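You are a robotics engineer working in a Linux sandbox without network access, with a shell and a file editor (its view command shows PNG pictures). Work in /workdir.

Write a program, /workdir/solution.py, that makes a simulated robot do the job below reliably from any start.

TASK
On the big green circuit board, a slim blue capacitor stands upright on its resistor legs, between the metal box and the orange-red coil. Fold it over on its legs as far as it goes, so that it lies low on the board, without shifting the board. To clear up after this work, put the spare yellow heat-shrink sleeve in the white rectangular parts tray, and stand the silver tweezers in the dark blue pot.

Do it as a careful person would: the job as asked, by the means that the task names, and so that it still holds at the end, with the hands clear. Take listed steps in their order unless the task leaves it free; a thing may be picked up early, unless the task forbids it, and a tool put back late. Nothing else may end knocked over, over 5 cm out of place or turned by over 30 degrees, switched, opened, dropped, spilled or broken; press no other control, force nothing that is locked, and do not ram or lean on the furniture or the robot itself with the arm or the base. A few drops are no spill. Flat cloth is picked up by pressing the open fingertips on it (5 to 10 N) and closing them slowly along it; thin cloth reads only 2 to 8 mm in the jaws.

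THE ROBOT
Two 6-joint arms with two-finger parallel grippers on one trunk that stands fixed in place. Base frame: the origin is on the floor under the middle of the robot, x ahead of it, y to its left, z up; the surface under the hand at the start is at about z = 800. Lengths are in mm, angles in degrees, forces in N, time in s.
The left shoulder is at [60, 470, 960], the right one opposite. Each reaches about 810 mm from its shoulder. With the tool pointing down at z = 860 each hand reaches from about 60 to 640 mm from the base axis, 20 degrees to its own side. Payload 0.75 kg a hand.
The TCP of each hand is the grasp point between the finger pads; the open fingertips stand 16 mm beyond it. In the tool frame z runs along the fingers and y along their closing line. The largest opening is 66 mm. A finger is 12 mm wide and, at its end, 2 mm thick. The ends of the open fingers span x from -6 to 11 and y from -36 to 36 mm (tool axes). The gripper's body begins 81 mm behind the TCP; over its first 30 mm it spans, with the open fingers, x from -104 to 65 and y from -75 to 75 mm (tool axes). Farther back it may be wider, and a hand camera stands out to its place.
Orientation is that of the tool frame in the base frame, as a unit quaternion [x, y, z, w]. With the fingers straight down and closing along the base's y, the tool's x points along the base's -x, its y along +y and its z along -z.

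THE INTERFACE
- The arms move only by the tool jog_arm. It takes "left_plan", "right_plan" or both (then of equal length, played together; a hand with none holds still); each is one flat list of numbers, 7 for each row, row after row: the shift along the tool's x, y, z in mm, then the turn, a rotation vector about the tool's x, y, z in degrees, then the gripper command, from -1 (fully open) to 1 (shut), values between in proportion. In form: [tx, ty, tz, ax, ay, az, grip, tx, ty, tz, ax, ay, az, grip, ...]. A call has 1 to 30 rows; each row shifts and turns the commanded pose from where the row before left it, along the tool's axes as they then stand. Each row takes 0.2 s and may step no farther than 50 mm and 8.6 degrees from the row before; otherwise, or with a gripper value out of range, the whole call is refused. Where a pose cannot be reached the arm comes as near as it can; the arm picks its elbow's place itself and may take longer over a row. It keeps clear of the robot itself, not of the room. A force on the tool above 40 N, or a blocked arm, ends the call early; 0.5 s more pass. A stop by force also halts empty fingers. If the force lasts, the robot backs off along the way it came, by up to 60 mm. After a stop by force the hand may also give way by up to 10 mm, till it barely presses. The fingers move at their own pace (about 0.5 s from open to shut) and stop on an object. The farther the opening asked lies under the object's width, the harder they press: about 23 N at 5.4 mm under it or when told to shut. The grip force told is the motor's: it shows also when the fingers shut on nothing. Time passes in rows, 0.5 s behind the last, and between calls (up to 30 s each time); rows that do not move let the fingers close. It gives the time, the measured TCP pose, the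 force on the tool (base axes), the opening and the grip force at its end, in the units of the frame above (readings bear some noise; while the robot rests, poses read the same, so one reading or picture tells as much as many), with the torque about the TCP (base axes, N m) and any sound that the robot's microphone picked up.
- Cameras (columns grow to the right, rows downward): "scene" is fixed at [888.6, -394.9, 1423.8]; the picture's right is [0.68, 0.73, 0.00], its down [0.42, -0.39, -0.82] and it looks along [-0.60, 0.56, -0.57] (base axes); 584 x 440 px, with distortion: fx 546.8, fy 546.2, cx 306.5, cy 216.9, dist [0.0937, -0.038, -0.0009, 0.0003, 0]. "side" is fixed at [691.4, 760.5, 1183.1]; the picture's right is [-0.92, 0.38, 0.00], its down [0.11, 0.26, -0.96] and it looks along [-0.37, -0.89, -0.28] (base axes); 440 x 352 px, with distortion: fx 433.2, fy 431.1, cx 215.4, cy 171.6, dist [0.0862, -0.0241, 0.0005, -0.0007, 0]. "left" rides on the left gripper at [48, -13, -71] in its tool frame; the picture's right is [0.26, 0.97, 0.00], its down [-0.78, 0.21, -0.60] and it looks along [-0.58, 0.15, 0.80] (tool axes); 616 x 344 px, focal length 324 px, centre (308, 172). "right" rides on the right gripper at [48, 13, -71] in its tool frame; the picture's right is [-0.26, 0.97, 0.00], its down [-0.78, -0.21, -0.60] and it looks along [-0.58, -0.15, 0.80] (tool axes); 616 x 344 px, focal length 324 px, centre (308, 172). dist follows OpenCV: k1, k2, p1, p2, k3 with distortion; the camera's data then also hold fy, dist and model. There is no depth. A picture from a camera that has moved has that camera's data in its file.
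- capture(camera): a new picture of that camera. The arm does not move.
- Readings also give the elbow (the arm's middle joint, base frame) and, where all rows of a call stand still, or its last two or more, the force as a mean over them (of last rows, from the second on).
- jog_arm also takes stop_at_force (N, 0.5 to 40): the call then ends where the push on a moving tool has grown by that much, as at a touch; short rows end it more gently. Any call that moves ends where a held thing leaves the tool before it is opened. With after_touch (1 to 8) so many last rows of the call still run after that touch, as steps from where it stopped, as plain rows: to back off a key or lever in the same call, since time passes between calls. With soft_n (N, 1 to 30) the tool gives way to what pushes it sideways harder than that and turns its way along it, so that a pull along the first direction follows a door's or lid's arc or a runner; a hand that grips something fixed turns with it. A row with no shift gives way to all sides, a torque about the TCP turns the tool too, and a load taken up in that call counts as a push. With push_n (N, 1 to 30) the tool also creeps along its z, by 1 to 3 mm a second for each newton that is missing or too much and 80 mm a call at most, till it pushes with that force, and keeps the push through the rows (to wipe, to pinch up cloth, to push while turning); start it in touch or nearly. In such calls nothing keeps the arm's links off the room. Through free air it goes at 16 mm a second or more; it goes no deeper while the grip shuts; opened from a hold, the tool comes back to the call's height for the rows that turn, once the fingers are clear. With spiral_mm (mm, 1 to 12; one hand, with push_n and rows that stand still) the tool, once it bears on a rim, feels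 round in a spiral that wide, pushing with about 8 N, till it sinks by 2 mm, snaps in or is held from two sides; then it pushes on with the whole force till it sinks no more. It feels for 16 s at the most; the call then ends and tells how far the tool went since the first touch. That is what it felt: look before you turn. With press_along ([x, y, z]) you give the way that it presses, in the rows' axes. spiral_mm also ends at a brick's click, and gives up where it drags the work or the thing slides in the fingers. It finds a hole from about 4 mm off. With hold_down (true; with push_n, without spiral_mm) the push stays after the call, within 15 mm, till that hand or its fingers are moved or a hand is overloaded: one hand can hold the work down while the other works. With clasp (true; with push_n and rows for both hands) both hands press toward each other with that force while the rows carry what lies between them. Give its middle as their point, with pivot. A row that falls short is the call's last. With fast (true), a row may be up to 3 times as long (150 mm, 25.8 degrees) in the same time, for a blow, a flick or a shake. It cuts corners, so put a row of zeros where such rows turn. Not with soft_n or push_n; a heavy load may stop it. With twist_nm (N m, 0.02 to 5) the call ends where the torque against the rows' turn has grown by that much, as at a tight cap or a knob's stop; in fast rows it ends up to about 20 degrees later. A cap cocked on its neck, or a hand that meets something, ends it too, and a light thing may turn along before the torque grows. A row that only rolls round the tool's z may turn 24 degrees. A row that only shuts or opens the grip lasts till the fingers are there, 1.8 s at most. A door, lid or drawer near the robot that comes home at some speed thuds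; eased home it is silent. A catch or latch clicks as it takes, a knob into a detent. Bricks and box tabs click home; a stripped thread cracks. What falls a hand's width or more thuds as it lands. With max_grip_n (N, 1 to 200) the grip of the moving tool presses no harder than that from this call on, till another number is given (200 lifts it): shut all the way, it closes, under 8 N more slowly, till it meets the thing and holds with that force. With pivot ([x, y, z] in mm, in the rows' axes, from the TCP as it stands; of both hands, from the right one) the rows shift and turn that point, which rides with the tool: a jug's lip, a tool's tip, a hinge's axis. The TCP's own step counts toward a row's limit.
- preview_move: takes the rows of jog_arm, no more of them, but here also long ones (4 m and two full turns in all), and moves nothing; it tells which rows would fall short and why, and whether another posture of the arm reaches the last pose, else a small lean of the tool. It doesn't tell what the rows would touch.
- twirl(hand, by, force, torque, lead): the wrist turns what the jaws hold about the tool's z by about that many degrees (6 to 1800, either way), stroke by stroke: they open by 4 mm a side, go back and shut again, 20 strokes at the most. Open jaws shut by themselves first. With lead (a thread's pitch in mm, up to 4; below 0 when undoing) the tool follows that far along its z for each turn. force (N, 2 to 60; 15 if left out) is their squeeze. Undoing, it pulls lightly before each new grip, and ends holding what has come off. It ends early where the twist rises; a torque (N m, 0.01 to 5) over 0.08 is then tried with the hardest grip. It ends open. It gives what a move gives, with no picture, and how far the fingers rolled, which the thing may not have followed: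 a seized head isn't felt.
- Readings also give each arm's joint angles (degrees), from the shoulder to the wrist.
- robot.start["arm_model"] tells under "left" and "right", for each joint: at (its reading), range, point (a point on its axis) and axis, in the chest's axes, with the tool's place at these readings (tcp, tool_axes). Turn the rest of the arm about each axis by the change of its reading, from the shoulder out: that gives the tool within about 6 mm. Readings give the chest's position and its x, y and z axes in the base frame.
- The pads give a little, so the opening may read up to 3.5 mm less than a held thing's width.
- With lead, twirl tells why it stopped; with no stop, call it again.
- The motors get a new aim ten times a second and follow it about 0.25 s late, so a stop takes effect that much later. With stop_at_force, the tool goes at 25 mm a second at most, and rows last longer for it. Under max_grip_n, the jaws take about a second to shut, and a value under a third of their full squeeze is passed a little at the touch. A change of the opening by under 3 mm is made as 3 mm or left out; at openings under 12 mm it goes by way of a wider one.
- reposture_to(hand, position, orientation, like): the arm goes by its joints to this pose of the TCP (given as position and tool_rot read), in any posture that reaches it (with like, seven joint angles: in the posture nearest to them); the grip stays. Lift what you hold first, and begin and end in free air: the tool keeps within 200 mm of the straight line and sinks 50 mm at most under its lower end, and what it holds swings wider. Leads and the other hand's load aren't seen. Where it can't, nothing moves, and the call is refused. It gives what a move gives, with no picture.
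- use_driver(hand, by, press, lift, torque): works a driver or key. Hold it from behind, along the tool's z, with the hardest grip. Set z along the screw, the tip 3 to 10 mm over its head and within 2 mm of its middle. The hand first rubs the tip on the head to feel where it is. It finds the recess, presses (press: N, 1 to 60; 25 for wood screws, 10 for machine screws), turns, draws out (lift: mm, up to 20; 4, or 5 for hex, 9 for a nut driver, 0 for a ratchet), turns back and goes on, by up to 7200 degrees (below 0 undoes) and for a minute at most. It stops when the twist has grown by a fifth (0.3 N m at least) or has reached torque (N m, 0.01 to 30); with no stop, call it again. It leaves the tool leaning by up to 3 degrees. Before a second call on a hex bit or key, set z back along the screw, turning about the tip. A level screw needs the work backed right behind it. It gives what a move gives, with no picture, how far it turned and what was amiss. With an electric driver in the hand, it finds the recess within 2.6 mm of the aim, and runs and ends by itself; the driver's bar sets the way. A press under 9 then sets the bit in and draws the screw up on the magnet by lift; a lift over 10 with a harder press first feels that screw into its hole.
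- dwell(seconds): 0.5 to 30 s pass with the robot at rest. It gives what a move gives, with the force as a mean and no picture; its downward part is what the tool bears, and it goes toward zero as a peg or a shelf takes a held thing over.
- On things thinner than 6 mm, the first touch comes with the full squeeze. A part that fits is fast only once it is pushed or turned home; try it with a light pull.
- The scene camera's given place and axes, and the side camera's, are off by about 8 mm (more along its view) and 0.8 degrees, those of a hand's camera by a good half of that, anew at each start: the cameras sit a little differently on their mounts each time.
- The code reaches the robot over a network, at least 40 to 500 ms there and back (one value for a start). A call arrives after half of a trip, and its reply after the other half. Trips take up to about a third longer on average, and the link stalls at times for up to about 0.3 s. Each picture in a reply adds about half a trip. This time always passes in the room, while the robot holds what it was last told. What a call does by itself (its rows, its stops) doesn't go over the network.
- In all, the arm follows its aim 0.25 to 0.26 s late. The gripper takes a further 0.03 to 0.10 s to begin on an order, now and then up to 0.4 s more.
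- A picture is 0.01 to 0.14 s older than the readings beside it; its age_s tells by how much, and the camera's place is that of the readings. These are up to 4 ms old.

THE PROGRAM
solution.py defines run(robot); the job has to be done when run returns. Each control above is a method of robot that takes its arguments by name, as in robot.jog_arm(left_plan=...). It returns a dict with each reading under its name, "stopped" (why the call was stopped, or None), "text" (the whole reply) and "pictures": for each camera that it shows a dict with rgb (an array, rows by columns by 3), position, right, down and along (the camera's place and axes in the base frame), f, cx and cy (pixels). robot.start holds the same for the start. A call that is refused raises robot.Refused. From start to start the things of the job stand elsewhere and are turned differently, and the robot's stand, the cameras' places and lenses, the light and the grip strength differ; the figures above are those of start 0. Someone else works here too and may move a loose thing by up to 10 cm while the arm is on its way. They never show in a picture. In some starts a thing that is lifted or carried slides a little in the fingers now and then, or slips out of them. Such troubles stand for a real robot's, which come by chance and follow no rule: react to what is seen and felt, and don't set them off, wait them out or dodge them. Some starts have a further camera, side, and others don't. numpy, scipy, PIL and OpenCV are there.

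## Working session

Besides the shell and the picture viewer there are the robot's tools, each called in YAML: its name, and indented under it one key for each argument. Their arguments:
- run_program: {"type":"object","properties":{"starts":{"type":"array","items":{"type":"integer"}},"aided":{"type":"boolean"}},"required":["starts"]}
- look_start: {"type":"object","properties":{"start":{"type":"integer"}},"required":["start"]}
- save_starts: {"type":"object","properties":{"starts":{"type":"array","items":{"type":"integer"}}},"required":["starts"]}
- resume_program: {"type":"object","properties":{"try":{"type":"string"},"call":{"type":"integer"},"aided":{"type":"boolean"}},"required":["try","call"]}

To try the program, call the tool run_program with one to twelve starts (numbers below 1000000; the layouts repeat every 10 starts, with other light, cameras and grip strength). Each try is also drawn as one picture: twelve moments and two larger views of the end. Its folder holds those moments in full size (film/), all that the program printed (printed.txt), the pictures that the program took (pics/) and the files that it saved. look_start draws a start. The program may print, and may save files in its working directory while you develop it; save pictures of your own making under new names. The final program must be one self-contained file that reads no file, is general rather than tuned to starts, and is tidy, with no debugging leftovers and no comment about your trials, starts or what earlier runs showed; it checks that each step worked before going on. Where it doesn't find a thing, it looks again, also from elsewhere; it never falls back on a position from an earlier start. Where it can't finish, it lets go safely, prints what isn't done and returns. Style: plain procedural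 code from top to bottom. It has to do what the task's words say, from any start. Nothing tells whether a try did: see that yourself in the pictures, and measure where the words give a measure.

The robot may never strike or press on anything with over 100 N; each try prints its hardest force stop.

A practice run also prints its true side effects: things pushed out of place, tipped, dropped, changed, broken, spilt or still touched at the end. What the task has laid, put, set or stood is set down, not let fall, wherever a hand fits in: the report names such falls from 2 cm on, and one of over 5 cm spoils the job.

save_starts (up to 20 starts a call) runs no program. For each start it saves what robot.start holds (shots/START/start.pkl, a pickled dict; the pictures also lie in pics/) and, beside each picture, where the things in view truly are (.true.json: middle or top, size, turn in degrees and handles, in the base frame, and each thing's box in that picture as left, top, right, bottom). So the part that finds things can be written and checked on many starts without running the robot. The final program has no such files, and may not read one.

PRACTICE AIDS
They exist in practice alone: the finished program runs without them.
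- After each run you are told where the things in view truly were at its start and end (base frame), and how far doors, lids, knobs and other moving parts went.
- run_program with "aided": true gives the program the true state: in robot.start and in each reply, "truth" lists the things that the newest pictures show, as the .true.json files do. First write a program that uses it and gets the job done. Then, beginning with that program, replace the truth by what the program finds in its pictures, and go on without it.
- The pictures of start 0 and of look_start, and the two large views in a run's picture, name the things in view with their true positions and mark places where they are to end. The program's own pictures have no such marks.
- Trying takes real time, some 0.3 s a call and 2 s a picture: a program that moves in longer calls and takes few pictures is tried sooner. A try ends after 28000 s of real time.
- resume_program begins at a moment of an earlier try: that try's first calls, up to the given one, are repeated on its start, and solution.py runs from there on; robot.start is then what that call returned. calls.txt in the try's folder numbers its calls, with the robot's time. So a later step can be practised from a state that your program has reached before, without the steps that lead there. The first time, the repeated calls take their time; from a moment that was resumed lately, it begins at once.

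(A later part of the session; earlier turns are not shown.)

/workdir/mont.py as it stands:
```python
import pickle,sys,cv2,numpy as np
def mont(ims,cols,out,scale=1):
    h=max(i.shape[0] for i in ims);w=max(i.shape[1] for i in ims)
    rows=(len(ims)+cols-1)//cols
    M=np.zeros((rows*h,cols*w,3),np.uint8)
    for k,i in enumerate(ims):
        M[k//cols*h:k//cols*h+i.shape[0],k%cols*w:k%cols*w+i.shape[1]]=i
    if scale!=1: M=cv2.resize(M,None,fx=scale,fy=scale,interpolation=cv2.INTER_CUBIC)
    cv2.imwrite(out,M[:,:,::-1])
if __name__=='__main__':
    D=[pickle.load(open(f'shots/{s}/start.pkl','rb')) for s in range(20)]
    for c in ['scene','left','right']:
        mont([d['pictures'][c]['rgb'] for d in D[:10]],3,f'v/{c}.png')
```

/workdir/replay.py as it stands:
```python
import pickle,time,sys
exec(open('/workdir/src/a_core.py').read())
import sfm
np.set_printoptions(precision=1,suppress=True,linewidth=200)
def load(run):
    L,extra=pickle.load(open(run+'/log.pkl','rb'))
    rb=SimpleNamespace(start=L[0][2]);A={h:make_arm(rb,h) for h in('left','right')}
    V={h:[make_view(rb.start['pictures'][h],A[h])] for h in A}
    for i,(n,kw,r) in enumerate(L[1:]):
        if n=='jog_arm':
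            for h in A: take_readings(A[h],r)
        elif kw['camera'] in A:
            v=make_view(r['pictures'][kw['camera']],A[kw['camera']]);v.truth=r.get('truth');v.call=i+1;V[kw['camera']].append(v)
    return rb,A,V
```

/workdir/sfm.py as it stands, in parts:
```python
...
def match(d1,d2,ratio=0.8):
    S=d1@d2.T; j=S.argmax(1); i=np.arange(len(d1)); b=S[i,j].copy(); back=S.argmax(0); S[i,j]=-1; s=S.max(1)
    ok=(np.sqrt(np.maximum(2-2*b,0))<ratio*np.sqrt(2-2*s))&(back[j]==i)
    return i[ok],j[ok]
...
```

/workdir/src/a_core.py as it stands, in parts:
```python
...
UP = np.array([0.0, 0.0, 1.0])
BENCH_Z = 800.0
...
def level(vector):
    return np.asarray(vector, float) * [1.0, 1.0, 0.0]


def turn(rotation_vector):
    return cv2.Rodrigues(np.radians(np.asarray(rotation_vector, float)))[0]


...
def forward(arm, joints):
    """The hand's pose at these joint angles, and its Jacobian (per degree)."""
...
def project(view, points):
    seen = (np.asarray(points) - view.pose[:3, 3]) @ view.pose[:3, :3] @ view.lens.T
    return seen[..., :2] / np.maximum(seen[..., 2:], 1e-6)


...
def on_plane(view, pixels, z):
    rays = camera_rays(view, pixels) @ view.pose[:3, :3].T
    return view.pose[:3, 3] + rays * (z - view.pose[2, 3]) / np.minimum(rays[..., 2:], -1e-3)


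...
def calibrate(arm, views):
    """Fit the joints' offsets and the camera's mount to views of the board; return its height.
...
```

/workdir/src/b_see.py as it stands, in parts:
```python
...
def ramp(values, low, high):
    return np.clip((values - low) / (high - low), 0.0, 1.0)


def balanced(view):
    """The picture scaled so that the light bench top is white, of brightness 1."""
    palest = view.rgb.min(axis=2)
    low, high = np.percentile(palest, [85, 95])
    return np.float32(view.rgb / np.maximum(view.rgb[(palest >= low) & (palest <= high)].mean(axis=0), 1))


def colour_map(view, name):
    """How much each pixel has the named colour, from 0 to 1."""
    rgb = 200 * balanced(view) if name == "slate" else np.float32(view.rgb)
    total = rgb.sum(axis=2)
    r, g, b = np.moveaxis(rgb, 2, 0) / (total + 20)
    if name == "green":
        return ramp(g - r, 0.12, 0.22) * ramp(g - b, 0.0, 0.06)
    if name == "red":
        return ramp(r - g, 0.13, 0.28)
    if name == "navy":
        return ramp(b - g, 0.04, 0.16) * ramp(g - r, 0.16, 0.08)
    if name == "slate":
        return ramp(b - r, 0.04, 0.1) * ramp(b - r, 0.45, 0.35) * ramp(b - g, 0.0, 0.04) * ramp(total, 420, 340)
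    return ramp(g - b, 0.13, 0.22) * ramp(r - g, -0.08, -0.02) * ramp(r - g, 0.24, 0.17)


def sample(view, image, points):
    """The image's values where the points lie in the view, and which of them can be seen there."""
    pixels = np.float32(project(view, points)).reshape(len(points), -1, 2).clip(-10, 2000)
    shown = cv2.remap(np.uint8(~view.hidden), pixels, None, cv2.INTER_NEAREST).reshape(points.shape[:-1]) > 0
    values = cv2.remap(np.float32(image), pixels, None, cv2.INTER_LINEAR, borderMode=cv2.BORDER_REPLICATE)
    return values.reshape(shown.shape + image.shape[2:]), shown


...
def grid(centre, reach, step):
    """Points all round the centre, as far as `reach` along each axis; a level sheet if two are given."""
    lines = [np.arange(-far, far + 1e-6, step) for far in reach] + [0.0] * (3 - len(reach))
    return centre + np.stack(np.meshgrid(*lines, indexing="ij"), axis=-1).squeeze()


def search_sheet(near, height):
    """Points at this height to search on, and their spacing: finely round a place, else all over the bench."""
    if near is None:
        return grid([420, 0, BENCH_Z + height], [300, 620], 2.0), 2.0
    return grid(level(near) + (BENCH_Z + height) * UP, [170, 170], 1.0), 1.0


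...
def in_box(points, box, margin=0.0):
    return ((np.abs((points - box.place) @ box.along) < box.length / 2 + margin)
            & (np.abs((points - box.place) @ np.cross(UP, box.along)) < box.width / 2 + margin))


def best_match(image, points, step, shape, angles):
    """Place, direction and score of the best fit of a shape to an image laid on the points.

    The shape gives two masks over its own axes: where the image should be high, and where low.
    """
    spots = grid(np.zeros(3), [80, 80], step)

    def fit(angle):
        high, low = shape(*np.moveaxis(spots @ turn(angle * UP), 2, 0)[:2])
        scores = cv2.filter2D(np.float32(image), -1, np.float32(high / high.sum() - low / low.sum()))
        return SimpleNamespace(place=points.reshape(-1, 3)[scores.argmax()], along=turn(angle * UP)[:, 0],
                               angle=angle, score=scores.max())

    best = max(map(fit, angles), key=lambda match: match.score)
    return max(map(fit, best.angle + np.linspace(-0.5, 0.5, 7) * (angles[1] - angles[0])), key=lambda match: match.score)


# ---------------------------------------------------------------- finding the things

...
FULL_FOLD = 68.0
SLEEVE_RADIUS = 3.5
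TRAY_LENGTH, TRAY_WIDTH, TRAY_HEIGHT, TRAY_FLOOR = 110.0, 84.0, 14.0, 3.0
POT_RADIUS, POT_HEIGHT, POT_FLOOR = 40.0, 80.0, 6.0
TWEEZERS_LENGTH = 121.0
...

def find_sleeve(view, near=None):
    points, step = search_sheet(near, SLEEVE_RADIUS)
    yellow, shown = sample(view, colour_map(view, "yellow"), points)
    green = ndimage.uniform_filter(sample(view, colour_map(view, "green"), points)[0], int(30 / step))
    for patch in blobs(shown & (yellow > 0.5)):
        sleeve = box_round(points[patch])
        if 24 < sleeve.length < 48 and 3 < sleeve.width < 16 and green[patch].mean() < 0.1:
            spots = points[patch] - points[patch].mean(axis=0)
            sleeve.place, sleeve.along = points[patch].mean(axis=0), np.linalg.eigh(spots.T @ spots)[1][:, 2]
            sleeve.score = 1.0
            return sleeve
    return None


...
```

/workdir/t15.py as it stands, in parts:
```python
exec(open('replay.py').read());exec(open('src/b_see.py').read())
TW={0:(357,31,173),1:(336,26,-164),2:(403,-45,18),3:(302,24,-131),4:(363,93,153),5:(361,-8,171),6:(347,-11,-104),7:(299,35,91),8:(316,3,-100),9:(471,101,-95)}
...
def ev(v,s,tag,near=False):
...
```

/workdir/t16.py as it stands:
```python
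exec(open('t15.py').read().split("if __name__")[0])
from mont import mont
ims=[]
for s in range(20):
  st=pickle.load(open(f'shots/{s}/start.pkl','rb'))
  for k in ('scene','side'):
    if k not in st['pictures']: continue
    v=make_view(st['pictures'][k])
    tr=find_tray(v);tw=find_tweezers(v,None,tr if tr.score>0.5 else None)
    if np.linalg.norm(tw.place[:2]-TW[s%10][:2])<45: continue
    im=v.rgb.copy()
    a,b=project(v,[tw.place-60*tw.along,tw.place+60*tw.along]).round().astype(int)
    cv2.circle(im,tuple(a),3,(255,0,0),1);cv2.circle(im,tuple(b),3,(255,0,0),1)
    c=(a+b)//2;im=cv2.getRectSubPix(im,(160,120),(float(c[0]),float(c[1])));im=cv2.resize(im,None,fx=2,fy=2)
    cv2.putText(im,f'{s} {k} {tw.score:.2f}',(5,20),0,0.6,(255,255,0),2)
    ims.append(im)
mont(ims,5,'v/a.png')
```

View /workdir/v/a.png

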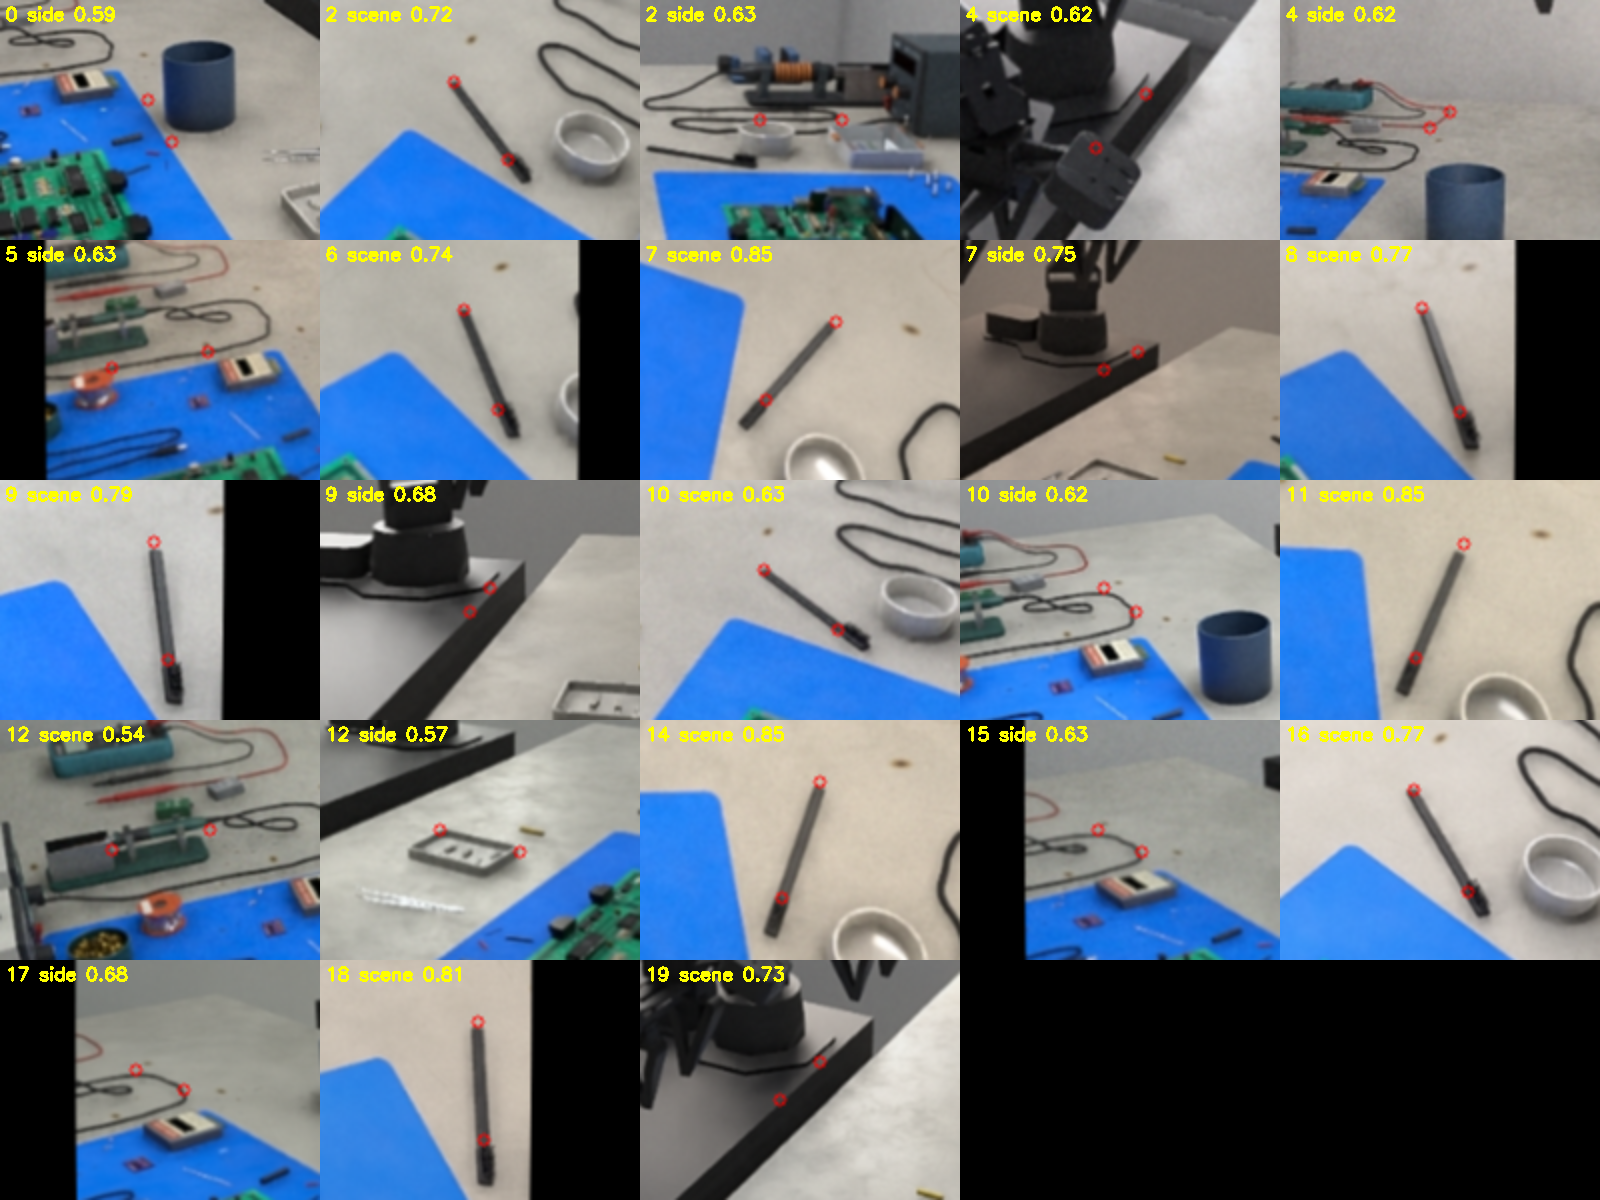

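```bash
cd /workdir && python3 - <<'E'
s=open('src/b_see.py').read()
s=s.replace('''    rgb = 200 * balanced(view) if name == "slate" else np.float32(view.rgb)''','''    rgb = 200 * balanced(view) if name in ("slate", "yellow") else np.float32(view.rgb)''')
s=s.replace('''    return ramp(g - b, 0.13, 0.22) * ramp(r - g, -0.08, -0.02) * ramp(r - g, 0.24, 0.17)''','''    return ramp(g - b - np.abs(r - g), 0.03, 0.16)''')
i=s.index('def best_match');j=s.index('# ---------------------------------------------------------------- finding')
s=s[:i]+'''def best_match(wanted, unwanted, points, step, shape, angles):
    """Place, direction and score of the best fit of a shape to two images laid on the points.

    The shape gives two masks over its own axes: where the first image counts for it, and the second against.
    """
    spots = grid(np.zeros(3), [84, 84], step)

    def fit(angle):
        inside, outside = shape(*np.moveaxis(spots @ turn(angle * UP), 2, 0)[:2])
        scores = (cv2.filter2D(np.float32(wanted), -1, np.float32(inside / inside.sum()))
                  - cv2.filter2D(np.float32(unwanted), -1, np.float32(outside / outside.sum())))
        return SimpleNamespace(place=points.reshape(-1, 3)[scores.argmax()], along=turn(angle * UP)[:, 0],
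                               angle=angle, score=scores.max())

    best = max(map(fit, angles), key=lambda match: match.score)
    finer = best.angle + np.linspace(-0.5, 0.5, 7) * (angles[1] - angles[0])
    return max(map(fit, finer), key=lambda match: match.score)


'''+s[j:]
i=s.index('def find_sleeve')
s=s[:i]+'''def sleeve_shape(u, v):
    outside = np.maximum(np.abs(u) - SLEEVE_LENGTH / 2, np.abs(v) - SLEEVE_RADIUS)
    return ramp(outside, 2.0, 0.0), ramp(np.abs(outside - 6.0), 4.0, 3.0)


def find_sleeve(view, near=None):
    points, step = search_sheet(near, SLEEVE_RADIUS)
    yellow, shown = sample(view, colour_map(view, "yellow"), points)
    green = sample(view, colour_map(view, "green"), points)[0]
    return best_match(yellow * shown, yellow + green, points, step, sleeve_shape, np.arange(0, 180, 6))


def tray_shape(u, v):
    corner = 9.0
    u, v = np.abs(u) - TRAY_LENGTH / 2 + corner, np.abs(v) - TRAY_WIDTH / 2 + corner
    off_rim = np.abs(np.hypot(u.clip(0), v.clip(0)) + np.maximum(u, v).clip(None, 0) - corner + 1.7)
    return ramp(off_rim, 2.0, 0.5), ramp(np.abs(off_rim - 4.5), 2.0, 1.0)


def find_tray(view, near=None):
    """The best match of a pale, narrow rim."""
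    points, step = search_sheet(near, TRAY_HEIGHT)
    light, shown = sample(view, np.log(balanced(view).min(axis=2) + 0.05), points)
    ridge = np.tanh((light - ndimage.gaussian_filter(light, 4 / step)) / 0.05) / 2
    ridge *= shown & (ndimage.minimum_filter(light, int(12 / step) | 1) > np.log(0.3))
    tray = best_match(ridge, ridge, points, step, tray_shape, np.arange(0, 180, 4))
    tray.length, tray.width = TRAY_LENGTH, TRAY_WIDTH
    return tray


def pot_shape(u, v):
    """The ring outside is open on one side, where the pot's wall shows."""
    radius = np.hypot(u, v)
    return radius < POT_RADIUS, (radius > POT_RADIUS) & (radius < POT_RADIUS + 10) & (u > -15)


def find_pot(view, near=None):
    points, step = search_sheet(near, POT_HEIGHT)
    slate, shown = sample(view, colour_map(view, "slate"), points)
    slate = np.where(shown, slate, 0.4)
    return best_match(slate, slate, points, step, pot_shape, np.arange(0, 360, 30))


def tweezers_shape(u, v):
    """The points lie toward +u; the ground beyond the two ends weighs most."""
    half = TWEEZERS_LENGTH / 2
    half_width = np.interp(u, [-half, -30, 12, 35, half], [3.8, 3.9, 5.0, 3.5, 0.5])
    outside = np.maximum(np.abs(v) - half_width, np.abs(u) - half)
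    ends = ramp(np.abs(np.abs(u) - half - 12), 7.0, 6.0) * ramp(np.abs(v), 5.0, 4.0)
    return ramp(outside, 2.0, 1.0), ramp(np.abs(outside - 6.5), 4.0, 3.0) + 10 * ends


def find_tweezers(view, near=None, tray=None):
    """The best match of a slim grey thing that stands out from light, plain ground."""
    points, step = search_sheet(near, 2.0)
    rgb, shown = sample(view, balanced(view), points)
    ground = cv2.medianBlur(np.uint8(np.clip(160 * rgb, 0, 255)), int(36 / step) | 1) / 160
    contrast = np.mean(np.log((rgb + 0.1) / (ground + 0.1)) ** 2, axis=2)
    marked = np.tanh(ndimage.gaussian_filter(contrast, 1.0 / step) / 0.12 ** 2)
    shown &= ground.max(axis=2) > 0.55
    if tray:
        shown &= ~in_box(on_plane(view, project(view, points), BENCH_Z + TRAY_HEIGHT / 2), tray, 6)
    grey = ramp(rgb.min(axis=2), 0.2, 0.4) * ramp(rgb.min(axis=2) / (rgb.max(axis=2) + 0.01), 0.4, 0.6)
    return best_match(np.where(shown, marked * grey, 0.2), np.where(shown, marked, 0.2), points, step,
                      tweezers_shape, np.arange(0, 360, 4))
'''
s=s.replace('SLEEVE_RADIUS = 3.5','SLEEVE_LENGTH, SLEEVE_RADIUS = 32.0, 3.5')
open('src/b_see.py','w').write(s)
E
sed -i 's/tr.score>0.5/tr.score>0.3/' t15.py t16.py; python3 t15.py
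```

```text
 0 scene   | sl V 0.51   24  | tr V 0.43   27  | pot V 0.96   22  | tw V 0.90   25  -2 3.1s
 0 side    | sl V 0.78    4  | tr V 0.57    6  | pot V 0.91   18  | tw V 0.63  465! -78 2.9s
 1 scene   | sl V 0.70   20  | tr V 0.68   18  | pot V 0.95   18  | tw V 0.78   18  -1 2.9s
 1 side    | sl V 0.83   12  | tr V 0.62   14  | pot V 0.92   22  | tw V 0.79   16  0 2.9s
 2 scene   | sl V 0.54  522! | tr V 0.63    2  | pot V 0.93    2  | tw V 0.75    3  1 2.9s
 2 side    | sl V 0.44   23  | tr V 0.44   20  | pot V 0.93   14  | tw V 0.54   20  -7 2.7s
 3 scene   | sl V 0.79   25  | tr V 0.65   26  | pot V 0.86   31  | tw V 0.79   26  -2 2.7s
 3 side    | sl V 0.79   13  | tr V 0.55   13  | pot V 0.91   16  | tw V 0.81   15  0 2.7s
 4 scene   | sl V 0.50   14  | tr V 0.67   12  | pot V 0.95   10  | tw V 0.62    9  -3 2.8s
 4 side    | sl V 0.82   22  | tr V 0.36   28  | pot V 0.91   47! | tw V 0.68  622! 111 2.9s
 5 scene   | sl V 0.64   12  | tr V 0.57   13  | pot V 0.94    9  | tw V 0.73   13  -3 3.0s
 5 side    | sl V 0.61    6  | tr V 0.55    8  | pot V 0.91   17  | tw V 0.67    5  -6 2.8s
 6 scene   | sl V 0.46   10  | tr V 0.67   12  | pot V 0.96   12  | tw V 0.63   15  -3 2.9s
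 6 side    | sl V 0.73   13  | tr V 0.54   16  | pot V 0.91   30  | tw V 0.90   21  0 2.9s
 7 scene   | sl V 0.52   10  | tr V 0.62   12  | pot V 0.94   13  | tw V 0.79   13  -3 2.9s
 7 side    | sl V 0.36   25  | tr V 0.38   22  | pot V 0.92   21  | tw V 0.69   23  2 3.0s
 8 scene   | sl V 0.44   13  | tr V 0.37   14  | pot V 0.96    9  | tw V 0.71   14  3 3.0s
 8 side    | sl V 0.63   10  | tr V 0.47   10  | pot V 0.89    7  | tw V 0.76    3  178 2.9s
 9 scene   | sl V 0.61   12  | tr V 0.70   12  | pot V 0.97   12  | tw V 0.73   14  0 2.8s
 9 side    | sl V 0.56    4  | tr V 0.44    4  | pot V 0.94    4  | tw V 0.65    9  -178 2.7s
10 scene   | sl V 0.52   19  | tr V 0.45   15  | pot V 0.95    8  | tw V 0.59  434! -26 2.8s
10 side    | sl V 0.76    8  | tr V 0.60   10  | pot V 0.92   13  | tw V 0.70   10  -0 2.7s
11 scene   | sl V 0.45   23  | tr V 0.47   22  | pot V 0.93   26  | tw V 0.78   30  -2 2.8s
11 side    | sl V 0.70    8  | tr V 0.60    8  | pot V 0.92    8  | tw V 0.76  627! -16 2.8s
12 scene   | sl V 0.68    6  | tr V 0.61   10  | pot V 0.93   24  | tw V 0.55  428! 79 2.8s
12 side    | sl V 0.22    6  | tr V 0.34    4  | pot V 0.92    8  | tw V 0.45  554! -45 2.7s
13 scene   | sl V 0.71   24  | tr V 0.37   26  | pot V 0.95   20  | tw V 0.79   23  -1 2.7s
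13 side    | sl V 0.86    8  | tr V 0.57    9  | pot V 0.91   12  | tw V 0.79   11  -0 2.8s
14 scene   | sl V 0.54    6  | tr V 0.70    6  | pot V 0.95    4  | tw V 0.72    6  0 2.9s
14 side    | sl V 0.81    3  | tr V 0.54    3  | pot V 0.92    5  | tw V 0.76    1  -0 2.8s
15 scene   | sl V 0.66   15  | tr V 0.69   15  | pot V 0.96   14  | tw V 0.81   16  -2 2.8s
15 side    | sl V 0.72   10  | tr V 0.44   14  | pot V 0.86    8  | tw V 0.72  372! -171 2.7s
16 scene   | sl V 0.64   26  | tr V 0.68   22  | pot V 0.96   15  | tw V 0.64   17  -3 2.7s
16 side    | sl V 0.72   11  | tr V 0.52   15  | pot V 0.91   32  | tw V 0.87   20  -180 2.6s
17 scene   | sl V 0.67   18  | tr V 0.66   16  | pot V 0.95   12  | tw V 0.76   16  -1 2.9s
17 side    | sl V 0.79    4  | tr V 0.57    3  | pot V 0.84   11  | tw V 0.76  557! 6 2.8s
18 scene   | sl V 0.62   11  | tr V 0.55   12  | pot V 0.95    8  | tw V 0.77    9  -2 2.9s
18 side    | sl V 0.52   46! | tr V 0.30   38  | pot V 0.90   29  | tw V 0.84   38  179 3.0s
19 scene   | sl V 0.62    4  | tr V 0.56    4  | pot V 0.95    2  | tw V 0.79    4  2 2.9s
19 side    | sl V 0.50   22  | tr V 0.33   26  | pot V 0.88   43! | tw V 0.71   23  -1 2.8s
```

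```bash
cd /workdir && cat > t19.py <<'E'
exec(open('t15.py').read().split("if __name__")[0])
import os
for s in (0,7,4):
    rb,A,V=load(f'runs/006_start{s}')
    for h,n in (('left',9),('right',5)):
        calibrate(A[h],V[h][:n])
        for v in V[h]:
            v.pose=forward(A[h],v.joints+A[h].offsets)[0]@A[h].mount;v.hidden=A[h].fingers
        for v in V[h][:1]+V[h][n:]: ev(v,s,h[0]+str(getattr(v,'call',0)),True)
E
python3 t19.py
```

```text
 0 l0      | sl V 0.67    8  | tr V 0.35    7  | pot - 0.12  115! | tw - 0.19   17  167 2.7s
 0 l19     | sl - 0.00  191! | tr - 0.10  160! | pot - 0.00  242! | tw - 0.00  242! 5 2.8s
 0 l21     | sl V 0.75    7  | tr - 0.36    7  | pot - 0.00  242! | tw - 0.18  157! -78 2.6s
 0 l23     | sl V 0.76    7  | tr - 0.13   97! | pot - 0.00  242! | tw - 0.20  187! -84 2.7s
 0 l25     | sl V 0.76    7  | tr V 0.80    6  | pot - 0.44  159! | tw V 0.65   12  174 2.8s
 0 l27     | sl - 0.00  207! | tr V 0.62    7  | pot - 0.74   92! | tw V 0.92    7  -0 2.7s
 0 r0      | sl - 0.00  242! | tr V 0.48    9  | pot V 0.94    9  | tw V 0.69   10  180 2.9s
 0 r38     | sl V 0.81   12  | tr V 0.63    9  | pot - 0.59   47! | tw V 0.92    9  0 2.7s
 0 r40     | sl - 0.00  188! | tr - 0.24   97! | pot - 0.32  104! | tw V 0.71   11  -2 2.9s
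 0 r42     | sl - 0.00  185! | tr - 0.15   69! | pot V 0.91    8  | tw - 0.43  136! -100 2.8s
 7 l0      | sl V 0.74   15  | tr V 0.67   15  | pot - 0.06  115! | tw - 0.24  125! 88 2.7s
 7 l20     | sl V 0.77   15  | tr V 0.36   16  | pot - 0.00  242! | tw - 0.31  117! 90 2.8s
 7 l22     | sl V 0.73   15  | tr - 0.13   77! | pot - 0.00  242! | tw - 0.34   94! 167 2.9s
 7 l24     | sl V 0.76   15  | tr V 0.78   15  | pot - 0.17  128! | tw V 0.42   14  180 2.7s
 7 l26     | sl - 0.00  179! | tr V 0.61   15  | pot V 0.92   21  | tw V 0.89   14  -2 2.9s
 7 r0      | sl V 0.01  126! | tr V 0.28    5  | pot - 0.74   26  | tw - 0.49  131! -89 2.8s
 7 r37     | sl V 0.90    5  | tr V 0.61    4  | pot V 0.79    7  | tw V 0.86    4  0 2.9s
 7 r39     | sl - 0.00  154! | tr - 0.19   85! | pot - 0.25   13  | tw V 0.68   88! -88 2.8s
 7 r41     | sl - 0.05  213! | tr - 0.14  121! | pot V 0.94    3  | tw - 0.46  131! -24 2.9s
 4 l0      | sl V 0.71    5  | tr V 0.83    7  | pot V 0.46   45! | tw - 0.45    9  -2 2.9s
 4 l19     | sl - 0.00  191! | tr - 0.06  187! | pot - 0.00  242! | tw - 0.00  242! 25 2.9s
 4 l21     | sl V 0.77    6  | tr V 0.36    6  | pot - 0.14  121! | tw - 0.24  130! 110 2.8s
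 4 l23     | sl V 0.77    5  | tr - 0.13  130! | pot - 0.00  242! | tw - 0.27  149! 126 2.9s
 4 l25     | sl - 0.07   26  | tr V 0.70    8  | pot - 0.36   99! | tw V 0.78   12  -1 2.9s
 4 l27     | sl V 0.71    5  | tr V 0.54    8  | pot V 0.95   11  | tw V 0.67    9  -2 2.8s
 4 r0      | sl - 0.00  198! | tr V 0.31    4  | pot V 0.96    6  | tw V 0.67    4  180 2.6s
 4 r38     | sl V 0.83    6  | tr V 0.73    5  | pot V 0.73   14  | tw V 0.79    7  3 2.7s
 4 r40     | sl - 0.00  191! | tr V 0.34    4  | pot - 0.39   49! | tw V 0.77    6  0 2.6s
 4 r42     | sl V 0.83    6  | tr V 0.47    6  | pot V 0.93    6  | tw V 0.41   37  34 2.7s
```

```bash
cd /workdir && cat > t20.py <<'E'
exec(open('t15.py').read().split("if __name__")[0])
from mont import mont
ims=[]
for s in (0,7,4):
    rb,A,V=load(f'runs/006_start{s}');h='left';dy={2:-50,7:-50,4:50}.get(s%10,0)
    calibrate(A[h],V[h][:9])
    v=V[h][-2];v.pose=forward(A[h],v.joints+A[h].offsets)[0]@A[h].mount;v.hidden=A[h].fingers
    tr=find_tray(v,np.array([380,150+dy,0]))
    pts=grid(level(tr.place)+805*UP,[70,70],0.33)
    ims.append(np.uint8(sample(v,v.rgb,pts)[0]))
    light=sample(v,np.log(balanced(v).mean(axis=2)+0.05),pts)[0]
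    e=ndimage.gaussian_gradient_magnitude(light,3)*3
    ims.append(np.uint8(np.clip(e/0.05*255,0,255))[...,None].repeat(3,2))
mont(ims[0::2]+ims[1::2],3,'v/a.png')
print(A['left'].limits)
E
python3 t20.py
```

```text
[[-175.  175.]
 [-104.   70.]
 [   2.  178.]
 [-175.  175.]
 [-105.  126.]
 [-175.  175.]]
```

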